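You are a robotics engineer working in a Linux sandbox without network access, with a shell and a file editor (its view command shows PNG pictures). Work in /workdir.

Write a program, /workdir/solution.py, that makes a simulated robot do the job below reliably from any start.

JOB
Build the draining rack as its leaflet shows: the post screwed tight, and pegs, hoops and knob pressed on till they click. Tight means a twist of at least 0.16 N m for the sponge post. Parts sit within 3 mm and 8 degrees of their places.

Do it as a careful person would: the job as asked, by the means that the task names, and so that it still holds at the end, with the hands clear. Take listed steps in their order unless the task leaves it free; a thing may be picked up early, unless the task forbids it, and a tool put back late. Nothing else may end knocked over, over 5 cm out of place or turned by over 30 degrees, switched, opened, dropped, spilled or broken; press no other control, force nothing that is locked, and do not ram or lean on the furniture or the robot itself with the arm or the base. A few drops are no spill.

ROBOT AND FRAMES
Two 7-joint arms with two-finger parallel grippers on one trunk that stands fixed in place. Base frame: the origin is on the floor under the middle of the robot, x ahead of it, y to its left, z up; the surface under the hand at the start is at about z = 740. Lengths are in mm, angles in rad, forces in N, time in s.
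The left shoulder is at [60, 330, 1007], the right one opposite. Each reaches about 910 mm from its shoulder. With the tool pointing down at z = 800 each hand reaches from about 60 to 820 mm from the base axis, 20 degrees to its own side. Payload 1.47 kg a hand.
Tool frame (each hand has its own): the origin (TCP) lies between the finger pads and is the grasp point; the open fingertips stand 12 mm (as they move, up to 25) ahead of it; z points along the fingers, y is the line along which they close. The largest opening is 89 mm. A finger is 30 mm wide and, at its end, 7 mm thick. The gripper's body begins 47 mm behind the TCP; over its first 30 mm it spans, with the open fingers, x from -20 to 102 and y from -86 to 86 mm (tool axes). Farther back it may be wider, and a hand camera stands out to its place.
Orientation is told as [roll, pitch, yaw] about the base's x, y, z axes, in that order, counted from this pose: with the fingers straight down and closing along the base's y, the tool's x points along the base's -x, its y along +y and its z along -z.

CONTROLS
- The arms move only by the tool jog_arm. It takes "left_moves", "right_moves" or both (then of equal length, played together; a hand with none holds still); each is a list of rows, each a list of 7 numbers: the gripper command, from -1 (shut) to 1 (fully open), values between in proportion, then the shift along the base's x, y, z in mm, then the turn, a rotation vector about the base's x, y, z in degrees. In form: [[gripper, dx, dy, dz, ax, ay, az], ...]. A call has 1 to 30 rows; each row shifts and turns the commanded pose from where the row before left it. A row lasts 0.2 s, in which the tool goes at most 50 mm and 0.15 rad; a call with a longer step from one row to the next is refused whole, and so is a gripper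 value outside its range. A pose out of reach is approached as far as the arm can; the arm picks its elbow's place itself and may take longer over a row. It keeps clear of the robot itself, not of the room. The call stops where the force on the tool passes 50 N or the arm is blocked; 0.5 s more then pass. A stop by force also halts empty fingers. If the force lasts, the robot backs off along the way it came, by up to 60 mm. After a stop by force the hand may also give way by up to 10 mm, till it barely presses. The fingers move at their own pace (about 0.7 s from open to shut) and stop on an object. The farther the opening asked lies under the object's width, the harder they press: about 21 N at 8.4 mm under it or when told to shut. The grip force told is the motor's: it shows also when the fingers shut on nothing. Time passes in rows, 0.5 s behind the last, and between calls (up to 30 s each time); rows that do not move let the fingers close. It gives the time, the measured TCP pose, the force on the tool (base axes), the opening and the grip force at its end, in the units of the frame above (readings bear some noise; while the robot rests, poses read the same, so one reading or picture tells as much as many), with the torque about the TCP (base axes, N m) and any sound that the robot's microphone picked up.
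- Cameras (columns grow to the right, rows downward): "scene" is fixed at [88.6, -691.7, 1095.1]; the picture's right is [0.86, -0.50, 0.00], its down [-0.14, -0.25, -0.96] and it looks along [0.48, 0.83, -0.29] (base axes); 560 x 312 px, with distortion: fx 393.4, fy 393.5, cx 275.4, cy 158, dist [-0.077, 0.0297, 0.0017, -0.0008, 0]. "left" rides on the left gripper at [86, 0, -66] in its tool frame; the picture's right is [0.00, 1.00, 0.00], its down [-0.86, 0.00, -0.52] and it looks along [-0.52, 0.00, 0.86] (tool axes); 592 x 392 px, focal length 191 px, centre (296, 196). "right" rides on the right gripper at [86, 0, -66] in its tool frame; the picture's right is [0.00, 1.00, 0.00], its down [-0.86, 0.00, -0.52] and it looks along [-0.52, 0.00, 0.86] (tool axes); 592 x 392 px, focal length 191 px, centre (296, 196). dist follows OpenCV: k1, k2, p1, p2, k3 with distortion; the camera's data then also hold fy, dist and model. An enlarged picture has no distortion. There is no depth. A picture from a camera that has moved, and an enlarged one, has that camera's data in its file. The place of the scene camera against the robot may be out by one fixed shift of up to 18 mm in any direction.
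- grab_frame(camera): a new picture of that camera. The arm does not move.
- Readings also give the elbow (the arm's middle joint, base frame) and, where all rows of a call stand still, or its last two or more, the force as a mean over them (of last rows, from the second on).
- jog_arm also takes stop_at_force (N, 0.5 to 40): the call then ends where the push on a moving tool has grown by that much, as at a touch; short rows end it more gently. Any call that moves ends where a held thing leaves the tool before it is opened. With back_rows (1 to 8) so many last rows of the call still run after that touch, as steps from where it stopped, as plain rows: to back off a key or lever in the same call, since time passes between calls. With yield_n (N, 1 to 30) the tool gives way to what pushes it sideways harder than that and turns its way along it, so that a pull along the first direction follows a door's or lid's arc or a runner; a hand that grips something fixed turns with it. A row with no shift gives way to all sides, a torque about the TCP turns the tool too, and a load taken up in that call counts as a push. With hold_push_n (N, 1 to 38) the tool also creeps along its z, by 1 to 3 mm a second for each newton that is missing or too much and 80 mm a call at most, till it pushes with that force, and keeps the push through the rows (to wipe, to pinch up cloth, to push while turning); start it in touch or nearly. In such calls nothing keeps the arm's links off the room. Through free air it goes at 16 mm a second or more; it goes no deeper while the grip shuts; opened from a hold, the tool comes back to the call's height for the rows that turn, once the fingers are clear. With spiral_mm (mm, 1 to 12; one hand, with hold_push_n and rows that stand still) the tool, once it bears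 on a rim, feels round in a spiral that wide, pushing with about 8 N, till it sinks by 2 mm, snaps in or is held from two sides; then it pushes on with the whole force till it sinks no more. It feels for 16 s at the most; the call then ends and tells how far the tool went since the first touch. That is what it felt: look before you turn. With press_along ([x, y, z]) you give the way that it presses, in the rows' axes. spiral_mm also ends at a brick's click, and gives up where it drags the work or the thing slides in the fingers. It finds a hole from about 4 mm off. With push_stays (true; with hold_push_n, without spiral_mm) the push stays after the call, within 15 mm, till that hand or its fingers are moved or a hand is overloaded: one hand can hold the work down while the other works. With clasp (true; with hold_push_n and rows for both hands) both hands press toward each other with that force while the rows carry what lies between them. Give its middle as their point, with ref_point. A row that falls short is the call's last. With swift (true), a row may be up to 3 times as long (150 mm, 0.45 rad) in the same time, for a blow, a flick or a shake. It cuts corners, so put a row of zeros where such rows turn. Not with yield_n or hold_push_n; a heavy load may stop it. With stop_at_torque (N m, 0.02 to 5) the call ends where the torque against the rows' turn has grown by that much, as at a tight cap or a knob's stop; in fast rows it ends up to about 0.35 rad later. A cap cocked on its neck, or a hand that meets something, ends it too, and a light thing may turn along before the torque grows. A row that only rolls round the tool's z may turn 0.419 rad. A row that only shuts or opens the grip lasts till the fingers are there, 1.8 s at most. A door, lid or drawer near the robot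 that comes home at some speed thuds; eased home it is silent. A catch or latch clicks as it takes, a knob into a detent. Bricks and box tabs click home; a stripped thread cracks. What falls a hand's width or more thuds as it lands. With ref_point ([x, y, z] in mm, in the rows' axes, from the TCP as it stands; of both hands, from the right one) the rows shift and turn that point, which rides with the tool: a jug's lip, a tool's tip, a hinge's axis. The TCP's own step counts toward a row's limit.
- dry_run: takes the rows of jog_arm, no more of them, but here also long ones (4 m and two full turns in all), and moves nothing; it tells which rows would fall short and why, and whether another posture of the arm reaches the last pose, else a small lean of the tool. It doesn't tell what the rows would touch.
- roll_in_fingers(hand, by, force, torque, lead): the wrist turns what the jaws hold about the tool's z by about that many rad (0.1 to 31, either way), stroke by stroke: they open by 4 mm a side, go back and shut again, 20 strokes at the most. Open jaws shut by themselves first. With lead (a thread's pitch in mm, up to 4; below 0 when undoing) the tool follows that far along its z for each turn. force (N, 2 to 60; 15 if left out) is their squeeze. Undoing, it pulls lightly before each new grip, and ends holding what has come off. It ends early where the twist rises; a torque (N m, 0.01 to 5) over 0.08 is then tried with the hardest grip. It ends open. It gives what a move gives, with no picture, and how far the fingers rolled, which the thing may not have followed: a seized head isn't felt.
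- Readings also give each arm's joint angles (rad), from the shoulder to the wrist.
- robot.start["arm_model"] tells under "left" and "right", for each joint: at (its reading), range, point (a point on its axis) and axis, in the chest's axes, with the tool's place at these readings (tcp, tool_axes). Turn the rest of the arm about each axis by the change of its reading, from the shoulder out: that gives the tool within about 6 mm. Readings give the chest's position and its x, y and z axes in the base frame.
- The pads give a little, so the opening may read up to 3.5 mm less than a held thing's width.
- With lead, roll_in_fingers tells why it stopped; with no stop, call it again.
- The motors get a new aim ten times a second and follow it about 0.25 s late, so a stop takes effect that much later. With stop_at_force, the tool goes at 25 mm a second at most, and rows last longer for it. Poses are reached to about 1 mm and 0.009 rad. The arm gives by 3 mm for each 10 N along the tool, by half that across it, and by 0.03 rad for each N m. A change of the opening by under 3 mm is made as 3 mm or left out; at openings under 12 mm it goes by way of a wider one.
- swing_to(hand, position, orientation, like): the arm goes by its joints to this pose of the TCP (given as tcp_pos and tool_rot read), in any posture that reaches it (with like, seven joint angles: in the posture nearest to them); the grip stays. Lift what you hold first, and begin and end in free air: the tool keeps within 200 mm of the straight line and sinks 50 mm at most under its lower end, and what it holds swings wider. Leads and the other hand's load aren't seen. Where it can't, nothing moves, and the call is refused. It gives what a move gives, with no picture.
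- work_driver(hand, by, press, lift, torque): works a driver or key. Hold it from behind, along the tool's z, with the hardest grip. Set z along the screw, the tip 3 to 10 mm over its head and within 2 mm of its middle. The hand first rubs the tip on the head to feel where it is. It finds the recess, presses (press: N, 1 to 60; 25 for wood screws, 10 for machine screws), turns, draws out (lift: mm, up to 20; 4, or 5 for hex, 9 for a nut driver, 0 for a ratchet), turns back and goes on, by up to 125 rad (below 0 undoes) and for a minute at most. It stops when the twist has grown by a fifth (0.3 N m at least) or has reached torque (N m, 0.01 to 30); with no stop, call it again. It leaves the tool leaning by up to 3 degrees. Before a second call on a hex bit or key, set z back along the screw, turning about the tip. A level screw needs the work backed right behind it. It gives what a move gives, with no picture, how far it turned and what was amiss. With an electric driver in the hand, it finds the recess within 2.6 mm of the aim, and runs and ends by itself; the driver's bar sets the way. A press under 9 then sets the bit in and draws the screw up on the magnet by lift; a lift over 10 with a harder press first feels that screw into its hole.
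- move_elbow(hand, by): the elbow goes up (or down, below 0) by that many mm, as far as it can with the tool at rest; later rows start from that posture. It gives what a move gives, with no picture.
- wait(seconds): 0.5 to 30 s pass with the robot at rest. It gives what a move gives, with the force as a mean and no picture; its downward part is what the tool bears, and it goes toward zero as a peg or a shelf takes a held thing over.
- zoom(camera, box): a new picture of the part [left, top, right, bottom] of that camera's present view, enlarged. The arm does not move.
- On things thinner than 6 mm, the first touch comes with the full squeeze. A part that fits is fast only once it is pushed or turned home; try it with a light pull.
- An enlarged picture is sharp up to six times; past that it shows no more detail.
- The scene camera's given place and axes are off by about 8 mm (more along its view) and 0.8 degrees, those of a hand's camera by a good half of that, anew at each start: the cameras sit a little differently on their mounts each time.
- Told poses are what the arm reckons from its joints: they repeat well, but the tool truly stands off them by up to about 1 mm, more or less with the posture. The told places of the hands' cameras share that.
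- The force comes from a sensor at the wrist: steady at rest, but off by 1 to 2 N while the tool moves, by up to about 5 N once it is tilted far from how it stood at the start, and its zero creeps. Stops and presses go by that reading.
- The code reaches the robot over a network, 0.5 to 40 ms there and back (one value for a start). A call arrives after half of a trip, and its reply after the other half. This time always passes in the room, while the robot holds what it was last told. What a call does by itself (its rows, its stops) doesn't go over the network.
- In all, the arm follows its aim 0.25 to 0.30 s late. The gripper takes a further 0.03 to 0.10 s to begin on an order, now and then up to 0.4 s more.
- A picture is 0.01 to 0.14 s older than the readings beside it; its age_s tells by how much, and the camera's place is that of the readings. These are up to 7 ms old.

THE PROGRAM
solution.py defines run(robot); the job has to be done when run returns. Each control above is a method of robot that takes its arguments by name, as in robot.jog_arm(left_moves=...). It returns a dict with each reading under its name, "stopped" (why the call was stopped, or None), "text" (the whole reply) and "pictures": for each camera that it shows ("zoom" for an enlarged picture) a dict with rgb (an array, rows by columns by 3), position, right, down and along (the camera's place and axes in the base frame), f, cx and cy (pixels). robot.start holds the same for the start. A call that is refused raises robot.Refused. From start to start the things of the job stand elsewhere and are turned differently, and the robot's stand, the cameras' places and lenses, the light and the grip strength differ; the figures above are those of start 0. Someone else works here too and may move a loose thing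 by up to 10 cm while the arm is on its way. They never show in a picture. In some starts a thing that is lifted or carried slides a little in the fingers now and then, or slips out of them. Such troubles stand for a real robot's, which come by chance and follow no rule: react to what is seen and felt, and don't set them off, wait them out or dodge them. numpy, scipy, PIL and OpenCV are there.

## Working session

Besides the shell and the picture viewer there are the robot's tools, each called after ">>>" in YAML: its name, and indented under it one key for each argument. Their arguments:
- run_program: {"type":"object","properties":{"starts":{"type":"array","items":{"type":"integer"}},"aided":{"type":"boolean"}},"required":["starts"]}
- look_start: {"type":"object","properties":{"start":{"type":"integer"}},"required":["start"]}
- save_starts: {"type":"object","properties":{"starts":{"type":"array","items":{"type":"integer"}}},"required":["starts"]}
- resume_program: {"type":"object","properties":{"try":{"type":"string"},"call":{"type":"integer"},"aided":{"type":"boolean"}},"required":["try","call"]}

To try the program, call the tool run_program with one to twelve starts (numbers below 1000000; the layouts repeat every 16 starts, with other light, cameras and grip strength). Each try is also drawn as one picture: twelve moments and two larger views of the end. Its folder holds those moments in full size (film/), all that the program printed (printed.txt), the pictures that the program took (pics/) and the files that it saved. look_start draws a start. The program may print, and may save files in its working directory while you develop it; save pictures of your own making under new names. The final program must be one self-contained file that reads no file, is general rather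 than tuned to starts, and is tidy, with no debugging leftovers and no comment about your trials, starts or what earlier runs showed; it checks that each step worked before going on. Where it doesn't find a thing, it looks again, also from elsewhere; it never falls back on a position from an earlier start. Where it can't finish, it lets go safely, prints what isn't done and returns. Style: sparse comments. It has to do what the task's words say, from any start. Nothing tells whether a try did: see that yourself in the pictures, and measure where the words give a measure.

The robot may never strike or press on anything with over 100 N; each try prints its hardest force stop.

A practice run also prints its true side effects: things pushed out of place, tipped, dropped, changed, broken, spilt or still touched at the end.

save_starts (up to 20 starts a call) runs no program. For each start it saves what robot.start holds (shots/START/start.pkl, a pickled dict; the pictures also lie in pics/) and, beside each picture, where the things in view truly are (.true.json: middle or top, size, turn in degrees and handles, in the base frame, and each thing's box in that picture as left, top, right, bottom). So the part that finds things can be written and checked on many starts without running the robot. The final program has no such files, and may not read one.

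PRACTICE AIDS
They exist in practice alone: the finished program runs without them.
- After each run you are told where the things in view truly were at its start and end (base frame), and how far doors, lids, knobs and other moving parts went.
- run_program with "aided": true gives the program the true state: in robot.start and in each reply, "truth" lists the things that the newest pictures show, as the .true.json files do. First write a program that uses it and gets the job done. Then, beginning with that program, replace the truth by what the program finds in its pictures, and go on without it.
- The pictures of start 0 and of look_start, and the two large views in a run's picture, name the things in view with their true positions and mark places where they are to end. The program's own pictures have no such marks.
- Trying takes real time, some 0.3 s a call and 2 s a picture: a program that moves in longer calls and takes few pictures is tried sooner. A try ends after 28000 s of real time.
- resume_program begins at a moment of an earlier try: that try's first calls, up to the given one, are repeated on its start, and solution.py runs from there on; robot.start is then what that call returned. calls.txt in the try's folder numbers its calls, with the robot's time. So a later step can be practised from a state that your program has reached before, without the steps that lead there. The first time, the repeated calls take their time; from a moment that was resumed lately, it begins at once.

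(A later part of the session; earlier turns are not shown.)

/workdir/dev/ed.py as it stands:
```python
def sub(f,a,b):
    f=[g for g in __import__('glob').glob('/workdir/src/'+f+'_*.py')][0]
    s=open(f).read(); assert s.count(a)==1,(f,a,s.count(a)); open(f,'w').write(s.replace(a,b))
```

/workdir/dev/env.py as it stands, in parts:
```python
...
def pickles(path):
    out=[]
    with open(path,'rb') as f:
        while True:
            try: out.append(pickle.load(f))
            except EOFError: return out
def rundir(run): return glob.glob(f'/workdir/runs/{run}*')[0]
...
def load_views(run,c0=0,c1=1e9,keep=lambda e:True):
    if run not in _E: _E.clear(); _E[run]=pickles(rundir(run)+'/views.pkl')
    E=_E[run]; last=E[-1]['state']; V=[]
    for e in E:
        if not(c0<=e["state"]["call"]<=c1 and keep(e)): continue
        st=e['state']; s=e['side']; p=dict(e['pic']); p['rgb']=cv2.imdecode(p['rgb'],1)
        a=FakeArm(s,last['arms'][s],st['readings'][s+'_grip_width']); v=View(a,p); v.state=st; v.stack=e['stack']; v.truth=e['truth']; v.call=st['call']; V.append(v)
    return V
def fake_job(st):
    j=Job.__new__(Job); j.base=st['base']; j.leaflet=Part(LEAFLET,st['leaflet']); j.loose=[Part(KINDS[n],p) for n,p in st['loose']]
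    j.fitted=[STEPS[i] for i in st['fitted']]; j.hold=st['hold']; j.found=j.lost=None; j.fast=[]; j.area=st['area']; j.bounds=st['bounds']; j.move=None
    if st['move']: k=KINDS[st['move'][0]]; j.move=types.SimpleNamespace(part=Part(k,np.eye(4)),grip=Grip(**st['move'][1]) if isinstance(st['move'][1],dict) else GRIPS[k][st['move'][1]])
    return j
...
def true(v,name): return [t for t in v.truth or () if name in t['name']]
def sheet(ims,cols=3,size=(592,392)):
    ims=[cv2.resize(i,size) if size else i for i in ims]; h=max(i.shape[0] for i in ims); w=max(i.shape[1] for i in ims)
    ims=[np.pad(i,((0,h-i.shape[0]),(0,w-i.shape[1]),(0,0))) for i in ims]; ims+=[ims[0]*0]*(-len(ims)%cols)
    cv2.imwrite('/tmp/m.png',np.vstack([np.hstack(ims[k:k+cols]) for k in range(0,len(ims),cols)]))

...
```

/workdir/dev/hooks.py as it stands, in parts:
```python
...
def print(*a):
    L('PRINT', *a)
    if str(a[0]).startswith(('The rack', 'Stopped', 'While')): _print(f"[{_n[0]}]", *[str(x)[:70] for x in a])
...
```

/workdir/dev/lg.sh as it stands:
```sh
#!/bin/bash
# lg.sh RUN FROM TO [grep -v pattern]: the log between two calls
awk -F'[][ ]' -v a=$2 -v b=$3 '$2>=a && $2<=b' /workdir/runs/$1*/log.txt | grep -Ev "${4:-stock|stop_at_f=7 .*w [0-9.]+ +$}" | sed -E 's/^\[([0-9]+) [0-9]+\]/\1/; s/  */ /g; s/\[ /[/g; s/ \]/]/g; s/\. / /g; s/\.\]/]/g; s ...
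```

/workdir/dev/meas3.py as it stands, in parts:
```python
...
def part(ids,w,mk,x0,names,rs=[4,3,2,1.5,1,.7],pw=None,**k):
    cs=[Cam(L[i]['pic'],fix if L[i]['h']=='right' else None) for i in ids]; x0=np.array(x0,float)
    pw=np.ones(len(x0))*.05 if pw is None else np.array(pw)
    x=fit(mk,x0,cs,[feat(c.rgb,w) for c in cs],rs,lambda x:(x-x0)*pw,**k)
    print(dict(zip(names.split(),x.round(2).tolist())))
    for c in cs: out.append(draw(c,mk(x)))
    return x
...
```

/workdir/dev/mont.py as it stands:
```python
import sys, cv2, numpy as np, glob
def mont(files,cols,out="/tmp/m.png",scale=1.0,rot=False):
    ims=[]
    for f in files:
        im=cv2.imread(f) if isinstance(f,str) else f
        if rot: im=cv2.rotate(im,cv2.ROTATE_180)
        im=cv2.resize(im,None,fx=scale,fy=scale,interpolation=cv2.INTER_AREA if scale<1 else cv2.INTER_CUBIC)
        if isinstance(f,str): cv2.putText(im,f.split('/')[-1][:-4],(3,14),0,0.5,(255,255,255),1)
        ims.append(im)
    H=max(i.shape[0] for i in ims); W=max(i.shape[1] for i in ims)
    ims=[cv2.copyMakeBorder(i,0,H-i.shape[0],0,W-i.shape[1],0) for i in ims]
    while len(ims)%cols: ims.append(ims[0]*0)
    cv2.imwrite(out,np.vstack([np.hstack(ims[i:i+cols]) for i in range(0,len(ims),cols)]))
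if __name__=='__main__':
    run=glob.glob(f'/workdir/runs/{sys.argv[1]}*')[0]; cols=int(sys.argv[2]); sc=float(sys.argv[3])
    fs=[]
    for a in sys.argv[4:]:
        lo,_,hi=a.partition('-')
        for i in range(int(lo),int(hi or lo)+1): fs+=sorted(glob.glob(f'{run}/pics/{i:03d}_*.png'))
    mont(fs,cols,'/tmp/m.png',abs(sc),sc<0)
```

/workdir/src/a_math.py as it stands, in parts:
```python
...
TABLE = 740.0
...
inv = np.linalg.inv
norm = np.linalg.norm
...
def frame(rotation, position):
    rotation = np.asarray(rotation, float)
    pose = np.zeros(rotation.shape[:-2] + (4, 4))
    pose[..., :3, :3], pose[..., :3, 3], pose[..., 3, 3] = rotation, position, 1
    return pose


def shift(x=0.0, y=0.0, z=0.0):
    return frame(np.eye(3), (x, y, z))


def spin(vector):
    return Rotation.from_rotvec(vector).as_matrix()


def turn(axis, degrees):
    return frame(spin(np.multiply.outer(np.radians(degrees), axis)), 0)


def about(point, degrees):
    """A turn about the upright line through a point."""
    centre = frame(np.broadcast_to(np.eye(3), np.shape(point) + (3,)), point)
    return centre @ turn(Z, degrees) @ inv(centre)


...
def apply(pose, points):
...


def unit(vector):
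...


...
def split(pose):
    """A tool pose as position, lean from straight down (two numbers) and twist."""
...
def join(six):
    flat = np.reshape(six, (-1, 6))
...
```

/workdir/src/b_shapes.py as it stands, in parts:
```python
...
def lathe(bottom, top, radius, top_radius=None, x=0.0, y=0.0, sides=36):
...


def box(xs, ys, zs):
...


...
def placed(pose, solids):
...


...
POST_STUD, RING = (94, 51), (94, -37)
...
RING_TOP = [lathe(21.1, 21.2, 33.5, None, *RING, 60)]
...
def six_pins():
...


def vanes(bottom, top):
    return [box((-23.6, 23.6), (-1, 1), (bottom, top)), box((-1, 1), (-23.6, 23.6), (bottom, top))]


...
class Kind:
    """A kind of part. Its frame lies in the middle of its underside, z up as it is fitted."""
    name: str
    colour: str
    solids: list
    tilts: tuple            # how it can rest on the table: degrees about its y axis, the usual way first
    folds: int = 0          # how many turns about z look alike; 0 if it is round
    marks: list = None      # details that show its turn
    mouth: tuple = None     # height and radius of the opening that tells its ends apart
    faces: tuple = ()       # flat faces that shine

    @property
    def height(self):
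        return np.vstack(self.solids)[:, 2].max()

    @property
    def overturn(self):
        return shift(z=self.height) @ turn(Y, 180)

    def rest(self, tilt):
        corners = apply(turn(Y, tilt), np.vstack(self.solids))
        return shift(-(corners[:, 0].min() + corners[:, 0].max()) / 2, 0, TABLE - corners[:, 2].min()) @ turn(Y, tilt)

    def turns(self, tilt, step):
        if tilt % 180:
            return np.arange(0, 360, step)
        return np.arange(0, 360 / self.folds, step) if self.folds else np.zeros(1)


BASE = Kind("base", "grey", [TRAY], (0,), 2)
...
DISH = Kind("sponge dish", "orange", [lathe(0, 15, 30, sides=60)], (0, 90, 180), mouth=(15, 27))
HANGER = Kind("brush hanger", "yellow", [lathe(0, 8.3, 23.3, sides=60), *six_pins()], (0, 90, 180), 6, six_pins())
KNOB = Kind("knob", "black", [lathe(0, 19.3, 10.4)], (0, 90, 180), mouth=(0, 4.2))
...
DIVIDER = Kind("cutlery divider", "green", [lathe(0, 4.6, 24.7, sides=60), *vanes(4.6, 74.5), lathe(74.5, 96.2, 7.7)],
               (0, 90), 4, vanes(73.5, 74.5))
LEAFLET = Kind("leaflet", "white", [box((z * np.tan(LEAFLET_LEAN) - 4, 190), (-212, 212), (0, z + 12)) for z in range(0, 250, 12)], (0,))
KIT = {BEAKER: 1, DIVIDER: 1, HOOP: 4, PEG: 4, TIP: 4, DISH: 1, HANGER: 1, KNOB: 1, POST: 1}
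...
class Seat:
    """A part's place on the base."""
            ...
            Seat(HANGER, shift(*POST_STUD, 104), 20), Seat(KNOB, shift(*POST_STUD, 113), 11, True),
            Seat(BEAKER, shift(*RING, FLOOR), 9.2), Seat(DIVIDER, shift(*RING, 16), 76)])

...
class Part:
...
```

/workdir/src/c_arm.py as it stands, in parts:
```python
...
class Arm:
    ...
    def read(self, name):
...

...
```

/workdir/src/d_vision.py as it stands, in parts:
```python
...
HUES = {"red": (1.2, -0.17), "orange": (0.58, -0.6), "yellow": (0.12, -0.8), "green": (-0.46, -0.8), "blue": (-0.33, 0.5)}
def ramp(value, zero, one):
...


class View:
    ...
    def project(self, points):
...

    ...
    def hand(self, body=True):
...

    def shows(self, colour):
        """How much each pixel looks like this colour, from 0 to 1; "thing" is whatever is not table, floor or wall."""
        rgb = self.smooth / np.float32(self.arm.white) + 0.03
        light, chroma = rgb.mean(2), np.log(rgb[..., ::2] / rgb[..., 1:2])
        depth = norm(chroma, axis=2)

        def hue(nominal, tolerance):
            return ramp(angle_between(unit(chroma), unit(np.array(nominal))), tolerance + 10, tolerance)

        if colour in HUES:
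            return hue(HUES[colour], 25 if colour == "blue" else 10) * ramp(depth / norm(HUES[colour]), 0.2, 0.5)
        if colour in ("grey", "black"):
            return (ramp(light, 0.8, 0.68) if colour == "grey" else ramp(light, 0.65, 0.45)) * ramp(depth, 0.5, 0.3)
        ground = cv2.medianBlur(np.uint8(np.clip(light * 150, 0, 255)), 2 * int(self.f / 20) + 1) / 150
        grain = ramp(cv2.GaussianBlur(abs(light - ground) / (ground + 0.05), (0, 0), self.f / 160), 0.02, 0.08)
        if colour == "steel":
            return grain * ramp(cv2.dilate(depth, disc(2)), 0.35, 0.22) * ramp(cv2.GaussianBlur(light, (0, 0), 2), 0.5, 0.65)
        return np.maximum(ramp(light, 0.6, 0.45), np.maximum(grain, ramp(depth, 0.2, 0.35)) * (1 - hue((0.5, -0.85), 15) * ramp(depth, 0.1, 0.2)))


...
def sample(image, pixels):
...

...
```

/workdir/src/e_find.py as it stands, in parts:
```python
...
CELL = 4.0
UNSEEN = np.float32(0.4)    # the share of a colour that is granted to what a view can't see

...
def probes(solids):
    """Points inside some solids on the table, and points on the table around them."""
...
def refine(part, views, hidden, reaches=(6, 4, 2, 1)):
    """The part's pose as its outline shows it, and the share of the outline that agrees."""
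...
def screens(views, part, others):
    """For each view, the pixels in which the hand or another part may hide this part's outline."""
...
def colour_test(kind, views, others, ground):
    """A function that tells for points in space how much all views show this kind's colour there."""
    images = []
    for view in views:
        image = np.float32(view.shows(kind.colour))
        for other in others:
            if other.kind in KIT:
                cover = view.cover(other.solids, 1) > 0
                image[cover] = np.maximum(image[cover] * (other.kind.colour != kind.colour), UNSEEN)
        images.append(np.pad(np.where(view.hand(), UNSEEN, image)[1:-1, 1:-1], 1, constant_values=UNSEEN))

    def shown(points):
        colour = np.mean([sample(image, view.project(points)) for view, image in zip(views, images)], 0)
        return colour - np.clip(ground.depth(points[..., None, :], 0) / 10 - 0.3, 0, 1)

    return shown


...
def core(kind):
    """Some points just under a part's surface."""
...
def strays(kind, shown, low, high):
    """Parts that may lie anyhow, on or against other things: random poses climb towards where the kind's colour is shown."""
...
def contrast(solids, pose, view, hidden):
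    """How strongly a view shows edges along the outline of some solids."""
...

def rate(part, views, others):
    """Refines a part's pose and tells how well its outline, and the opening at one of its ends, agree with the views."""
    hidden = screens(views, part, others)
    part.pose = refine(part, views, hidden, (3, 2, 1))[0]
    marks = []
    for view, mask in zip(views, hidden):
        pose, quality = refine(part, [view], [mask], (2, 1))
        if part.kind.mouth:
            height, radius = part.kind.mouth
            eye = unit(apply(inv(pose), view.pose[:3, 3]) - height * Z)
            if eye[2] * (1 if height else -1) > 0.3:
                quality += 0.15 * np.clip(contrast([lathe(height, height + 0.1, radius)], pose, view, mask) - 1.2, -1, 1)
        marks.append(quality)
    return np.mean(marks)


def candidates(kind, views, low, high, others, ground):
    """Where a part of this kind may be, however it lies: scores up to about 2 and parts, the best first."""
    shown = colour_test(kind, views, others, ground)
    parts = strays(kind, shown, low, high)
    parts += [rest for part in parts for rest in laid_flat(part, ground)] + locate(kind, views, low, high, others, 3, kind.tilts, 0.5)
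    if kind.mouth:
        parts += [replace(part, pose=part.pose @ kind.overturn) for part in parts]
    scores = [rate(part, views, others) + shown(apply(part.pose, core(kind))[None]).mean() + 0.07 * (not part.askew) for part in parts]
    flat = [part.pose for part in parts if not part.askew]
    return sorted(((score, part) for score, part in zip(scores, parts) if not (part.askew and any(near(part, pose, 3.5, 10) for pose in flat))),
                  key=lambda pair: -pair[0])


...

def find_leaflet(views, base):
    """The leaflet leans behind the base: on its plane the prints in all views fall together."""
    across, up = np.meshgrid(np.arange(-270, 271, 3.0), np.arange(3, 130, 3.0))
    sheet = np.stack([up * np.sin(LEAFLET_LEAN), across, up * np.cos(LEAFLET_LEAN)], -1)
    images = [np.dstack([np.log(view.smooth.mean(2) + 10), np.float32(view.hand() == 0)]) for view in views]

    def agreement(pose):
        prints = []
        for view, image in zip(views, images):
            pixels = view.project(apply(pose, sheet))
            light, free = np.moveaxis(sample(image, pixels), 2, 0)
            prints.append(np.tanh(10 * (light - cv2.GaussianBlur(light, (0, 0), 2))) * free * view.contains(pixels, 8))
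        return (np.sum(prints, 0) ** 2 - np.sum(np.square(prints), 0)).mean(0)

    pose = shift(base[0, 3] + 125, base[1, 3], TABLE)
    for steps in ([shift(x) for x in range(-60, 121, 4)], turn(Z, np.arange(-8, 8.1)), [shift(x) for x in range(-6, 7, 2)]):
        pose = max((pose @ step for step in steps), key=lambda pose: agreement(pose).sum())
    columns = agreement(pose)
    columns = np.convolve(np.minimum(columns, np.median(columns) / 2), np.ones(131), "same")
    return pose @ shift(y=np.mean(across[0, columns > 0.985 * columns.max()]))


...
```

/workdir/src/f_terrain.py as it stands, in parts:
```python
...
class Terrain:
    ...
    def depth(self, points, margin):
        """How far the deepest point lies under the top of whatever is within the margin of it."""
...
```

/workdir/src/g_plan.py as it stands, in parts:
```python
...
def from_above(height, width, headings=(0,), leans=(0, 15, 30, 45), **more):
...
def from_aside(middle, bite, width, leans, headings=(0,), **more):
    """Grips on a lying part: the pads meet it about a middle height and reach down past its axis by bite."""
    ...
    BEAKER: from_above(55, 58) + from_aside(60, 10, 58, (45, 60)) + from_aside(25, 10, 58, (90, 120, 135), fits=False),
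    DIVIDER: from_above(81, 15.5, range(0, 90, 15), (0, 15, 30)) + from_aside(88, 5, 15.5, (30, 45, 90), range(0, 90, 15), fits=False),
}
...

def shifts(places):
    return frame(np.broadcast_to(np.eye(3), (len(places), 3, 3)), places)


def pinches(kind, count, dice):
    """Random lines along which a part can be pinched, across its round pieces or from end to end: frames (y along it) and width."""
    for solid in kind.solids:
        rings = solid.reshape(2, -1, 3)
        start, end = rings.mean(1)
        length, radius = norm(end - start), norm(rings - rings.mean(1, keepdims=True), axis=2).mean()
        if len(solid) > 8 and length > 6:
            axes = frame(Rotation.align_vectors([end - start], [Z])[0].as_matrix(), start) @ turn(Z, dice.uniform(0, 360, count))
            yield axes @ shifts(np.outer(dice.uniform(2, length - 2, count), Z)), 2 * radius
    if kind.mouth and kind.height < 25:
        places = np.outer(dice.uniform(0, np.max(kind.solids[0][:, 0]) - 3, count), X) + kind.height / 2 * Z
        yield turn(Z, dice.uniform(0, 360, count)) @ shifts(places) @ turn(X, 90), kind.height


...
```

```bash
cd /workdir; python3 - <<'P'
exec(open('/workdir/dev/ed.py').read())
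# shapes
sub('b','''    return [box((-23.6, 23.6), (-1, 1), (bottom, top)), box((-1, 1), (-23.6, 23.6), (bottom, top))]
''','''    return [apply(turn(Z, angle), box((-23.6, 23.6), (-1, 1), (bottom, top))) for angle in (-45, 45)]


def mouth(height, radius):
    return [lathe(height, height + 0.1, radius)], height, 1.7
''')
sub('b','''    mouth: tuple = None     # height and radius of the opening that tells its ends apart''','''    ends: tuple = None      # what tells its ends apart: details, the height of their end and the contrast that shows them''')
s=open('/workdir/src/b_shapes.py').read()
import re
s=re.sub(r'mouth=\(','ends=mouth(',s); open('/workdir/src/b_shapes.py','w').write(s)
sub('b','(0, 90, 180), 6, six_pins())','(0, 90, 180), 6, six_pins(), (six_pins(), 13.2, 2.4))')
sub('b','(0, 90), 4, vanes(73.5, 74.5))','(0, 95.7), 4, vanes(73.5, 74.5))')
sub('b','Seat(DIVIDER, shift(*RING, 16), 76)','Seat(DIVIDER, shift(*RING, 16) @ turn(Z, 45), 76)')
sub('g','if kind.mouth and kind.height < 25:','if kind.ends and kind.height < 25:')
sub('g','''    DIVIDER: from_above(81, 15.5, range(0, 90, 15), (0, 15, 30)) + from_aside(88, 5, 15.5, (30, 45, 90), range(0, 90, 15), fits=False),''',
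'''    DIVIDER: from_above(81, 15.5, range(0, 90, 15), (0, 15, 30)) + from_aside(88, 5, 15.5, (30, 45, 55), range(0, 90, 15), fits=False)
    + from_aside(94, 6, 15.5, (75, 90), fits=False),''')
# vision
sub('d','''        if colour in ("grey", "black"):
            return (ramp(light, 0.8, 0.68) if colour == "grey" else ramp(light, 0.65, 0.45)) * ramp(depth, 0.5, 0.3)
        ground = cv2.medianBlur(np.uint8(np.clip(light * 150, 0, 255)), 2 * int(self.f / 20) + 1) / 150
''','''        if colour == "grey":
            return ramp(light, 0.8, 0.68) * ramp(depth, 0.5, 0.3)
        ground = cv2.medianBlur(np.uint8(np.clip(light * 150, 0, 255)), 2 * int(self.f / (8 if colour == "black" else 20)) + 1) / 150
        if colour == "black":
            return ramp(light, 0.65, 0.45) * ramp(depth, 0.5, 0.3) * ramp(light / (ground + 0.01), 0.98, 0.78)
''')
sub('e','UNSEEN = np.float32(0.4)    # the share of a colour that is granted to what a view can\'t see','UNSEEN = 0.4        # the share of a colour that is granted to what no view can see')
sub('e','''    """A function that tells for points in space how much all views show this kind's colour there."""
    images = []
    for view in views:
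        image = np.float32(view.shows(kind.colour))
        for other in others:
            if other.kind in KIT:
                cover = view.cover(other.solids, 1) > 0
                image[cover] = np.maximum(image[cover] * (other.kind.colour != kind.colour), UNSEEN)
        images.append(np.pad(np.where(view.hand(), UNSEEN, image)[1:-1, 1:-1], 1, constant_values=UNSEEN))

    def shown(points):
        colour = np.mean([sample(image, view.project(points)) for view, image in zip(views, images)], 0)
        return colour - np.clip(ground.depth(points[..., None, :], 0) / 10 - 0.3, 0, 1)
''','''    """A function that tells for points in space how much the views that see them show this kind's colour there."""
    images = []
    for view in views:
        image = view.shows(kind.colour)
        weight = 1.0 - view.hand()
        for other in others:
            if other.kind in KIT:
                weight *= np.where(view.cover(other.solids, 1), image * (other.kind.colour != kind.colour), 1)
        images.append(np.pad(np.float32(np.dstack([image * weight, weight]))[1:-1, 1:-1], ((1, 1), (1, 1), (0, 0))))

    def shown(points):
        colour, weight = np.moveaxis(sum(sample(image, view.project(points)) for view, image in zip(views, images)), -1, 0)
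        missing = np.maximum(3 - weight, 0)
        return (colour + UNSEEN * missing) / (weight + missing) - np.clip(ground.depth(points[..., None, :], 0) / 10 - 0.3, 0, 1)
''')
sub('e','''def rate(part, views, others):
    """Refines a part's pose and tells how well its outline, and the opening at one of its ends, agree with the views."""
    hidden = screens(views, part, others)
    part.pose = refine(part, views, hidden, (3, 2, 1))[0]
    marks = []
    for view, mask in zip(views, hidden):
        pose, quality = refine(part, [view], [mask], (2, 1))
        if part.kind.mouth:
            height, radius = part.kind.mouth
            eye = unit(apply(inv(pose), view.pose[:3, 3]) - height * Z)
            if eye[2] * (1 if height else -1) > 0.3:
                quality += 0.15 * np.clip(contrast([lathe(height, height + 0.1, radius)], pose, view, mask) - 1.2, -1, 1)
        marks.append(quality)
    return np.mean(marks)


def candidates(kind, views, low, high, others, ground):
    """Where a part of this kind may be, however it lies: scores up to about 2 and parts, the best first."""
    shown = colour_test(kind, views, others, ground)
    parts = strays(kind, shown, low, high)
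''','''def right_way(part, view, hidden):
    """From -1 to 1: how much the end that faces the camera speaks for the part's lying this way round, and not the other."""
    for sign, pose in ((1, part.pose), (-1, part.pose @ part.kind.overturn)) if part.kind.ends else ():
        details, height, least = part.kind.ends
        if unit(apply(inv(pose), view.pose[:3, 3]) - height * Z)[2] * (1 if height else -1) > 0.35:
            pose, quality = refine(replace(part, pose=pose), [view], [hidden], (3, 2, 1))
            shown = max(contrast(details, turned, view, hidden) for turned in pose @ turn(Z, part.kind.turns(0, 4)))
            return sign * np.clip(shown - least, -1, 1) * (quality > 0.4)
    return 0


def rate(part, views, others):
    """Refines a part's pose and tells how well its outline and its ends agree with the views."""
    hidden = screens(views, part, others)
    part.pose = refine(part, views, hidden, (3, 2, 1))[0]
    return np.mean([refine(part, [view], [mask], (2, 1))[1] + 0.1 * right_way(part, view, mask) for view, mask in zip(views, hidden)])


def candidates(expected, views, low, high, others, ground):
    """Where a part may be, as expected or lying anyhow: scores up to about 2 and parts, the best first."""
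    kind = expected.kind
    shown = colour_test(kind, views, others, ground)
    parts = strays(kind, shown, low, high) + [Part(kind, expected.pose, True)]
''')
sub('e','''    if kind.mouth:
        parts += [replace''','''    if kind.ends:
        parts += [replace''')
sub('e','''def find_leaflet(views, base):''','''def follow_base(views, base, seats):
    """The pose, within a hand's width of an earlier one, at which the views show the colours of the base and of the parts on it."""
    inside, around = (points - TABLE * Z for points in probes(placed(BASE.rest(0), BASE.solids)))
    tests = [("grey", inside, 1), ("grey", around, -1.5), ("grey", RING_TOP[0][:60:4] * (0.98, 0.98, 1), -0.7)]
    tests += [(seat.kind.colour, apply(seat.pose, core(seat.kind)[:16]), 0.25) for seat in seats if seat.kind.colour in HUES]
    images = {colour: [np.float32(view.shows(colour)) for view in views] for colour in {test[0] for test in tests}}
    dice, poses = np.random.default_rng(0), base[None]
    for size in (100, 25, 10, 4):
        x, y, angle = dice.uniform(-size, size, (3, 8000 if size > 50 else 3000))
        poses = shifts(np.c_[x, y, 0 * x]) @ dice.choice(poses, len(x)) @ turn(Z, angle / 4)
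        score = sum(weight * sample(image, view.project(apply(poses, points))).mean(1)
                    for colour, points, weight in tests for view, image in zip(views, images[colour]))
        poses = poses[np.argsort(-score)[:10]]
    return poses[0]


def find_leaflet(views, base):''')
sub('g','''def shifts(places):
    return frame(np.broadcast_to(np.eye(3), (len(places), 3, 3)), places)


''','')
sub('a','''def spin(vector):''','''def shifts(places):
    return frame(np.broadcast_to(np.eye(3), np.shape(places) + (3,)), places)


def spin(vector):''')
sub('a','''    centre = frame(np.broadcast_to(np.eye(3), np.shape(point) + (3,)), point)
    return centre @ turn(Z, degrees) @ inv(centre)''','''    return shifts(point) @ turn(Z, degrees) @ inv(shifts(point))''')
P
cat > dev/follow.py <<'P'
exec(open('/workdir/dev/env.py').read())
rng=np.random.default_rng(1)
for run in sys.argv[1].split(','):
    V=load_views(run,0,2300,lambda e:('find_rack' in e['stack'] or 'search' in e['stack']) and 'survey' not in e['stack'] and e['pic']['f']<195); out=[]
    for i in range(0,len(V)-2,3):
        vs=V[i:i+3]; j=fake_job(vs[0].state); t=true(vs[1],'base')
        if 'find_rack' not in vs[0].stack and (j.lost is None and norm(vs[0].state['lost'][1][:2,3]-j.base[:2,3])>100 or len(out)>7): continue
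        if t: T=shift(*t[0]['centre'][:2],TABLE)@turn(Z,t[0]['yaw'])
        elif 'find_rack' in vs[0].stack: continue
        else: T=j.base
        b=shift(*rng.uniform(-60,60,2))@T@turn(Z,rng.uniform(-15,15)); t0=time.time(); r=follow_base(vs,b,j.fitted); d=inv(T)@r
        out.append('%d:%d %.0f/%.1f'%(vs[0].call,len(j.fitted),norm(d[:2,3]),np.degrees(np.arctan2(d[1,0],d[0,0]))))
    print(run,'%.1fs'%(time.time()-t0),' '.join(out[:22]))
P
python3 dev/follow.py 028_start41,028_start43 & python3 dev/follow.py 028_start42,028_start38,025_start39; wait
```

```text
028_start42 0.7s 77:1 82/-38.3 169:2 3/-1.1 413:6 2/0.1 1387:8 1/0.1 1507:10 3/0.3 2030:10 4/0.1
028_start38 1.0s 72:1 159/-10.7 275:3 5/-1.1 818:13 3/-0.0 912:14 3/-0.1 1057:15 3/-0.1
025_start39 0.3s 470:3 2/-1.5 491:3 4/-1.7 511:3 2/-1.3 531:3 4/-1.8 551:3 3/-1.7
028_start41 1.0s 114:1 5/-2.1 260:3 1/-0.7 294:3 2/-0.6 595:10 4/-0.4 660:11 4/-0.3 973:14 3/0.0 1023:14 3/0.2 1073:14 3/0.2 1362:14 3/0.8 1660:14 2/0.7 1690:14 3/0.2
028_start43 1.0s 400:5 3/-0.3 692:11 2/0.1 758:12 3/0.7 997:14 3/0.4 1100:15 3/0.4 1130:15 3/-0.1 2073:15 3/-0.5 2129:15 2/-0.1 2166:15 2/0.1
```

```bash
cd /workdir; python3 - <<'P'
exec(open('/workdir/dev/env.py').read())
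ims=[]
for run,c in(('028_start42',77),('028_start38',72)):
    v=load_views(run,c,c+8)[1]; ims+=[v.rgb[...,::-1],np.uint8(np.dstack([v.shows('grey')]*3)*255)]
sheet(ims,4,(400,265))
P
```

```text
(no output)
```

View /tmp/m.png

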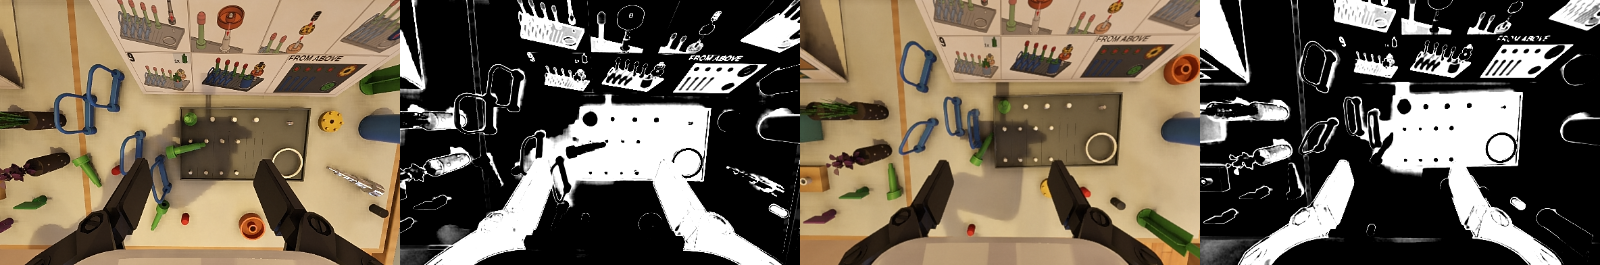

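```bash
cd /workdir; python3 - <<'P'
exec(open('/workdir/dev/env.py').read())
for run,y0 in(('028_start43',95),('028_start41',-200)):
  last=None
  for e in pickles(rundir(run)+'/views.pkl'):
    t=sorted((round(t['centre'][1]),t['centre'][2],t['tilt']) for t in e['truth'] or () if t['name']=='plate hoop' and y0<t['centre'][1]<y0+110 and 788<t['centre'][2]<796 and e['state']['hold'] is None)
    z={x[1:] for x in t}
    if t and z!=last: print(run,e['state']['call'],t,e['stack'][:3]); last=z
P
dev/lg.sh 028_start43 585 606 "sight_rack" | tail -9
```

```text
028_start43 606 [(116, 791.0, 0)] ['sits', 'do', '_do_on']
028_start43 1224 [(104, 793.0, 0)] ['sight_part', 'pick', 'fill']
028_start41 1382 [(-107, 791.0, 0)] ['sight_part', 'pick', 'fill']
028_start41 1615 [(-112, 793.0, 0)] ['sight_part', 'pick', 'fill']
593 2.7:3(1.0) 2.7:7(1.5) 2.6:8(1.7) 2.8:1(0.0)
598 l 1 [639.7 117 843] F [-5.1 2.9 17] w 5.9 snap
599 bear 26 [0.8 0 2.8 -0.3 -0.1] -> [0.5 0.6 1.5 -0.3 -0.2] F [0.8 0 0.7] snap
599 2.7:5(1.9) 2.6:7(1.5) 2.5:11(2.7) 2.3:13(1.6) 1.5:17(5.8) 1.5:1(0.8)
600 grip 20 20.1 0.1 [639.3 117.1 842.5] [-0.2 0 0]
606 TILT q 0.85 [-0 0 0] [-0.2 0]
606 sits q 0.84 n 247 [-0.1 0 0.2]
606 STEP 9 plate hoop
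606 MOVE plate hoop [506 -2 778.7] left lean 0+ skew 0 cost 2.9 final
```

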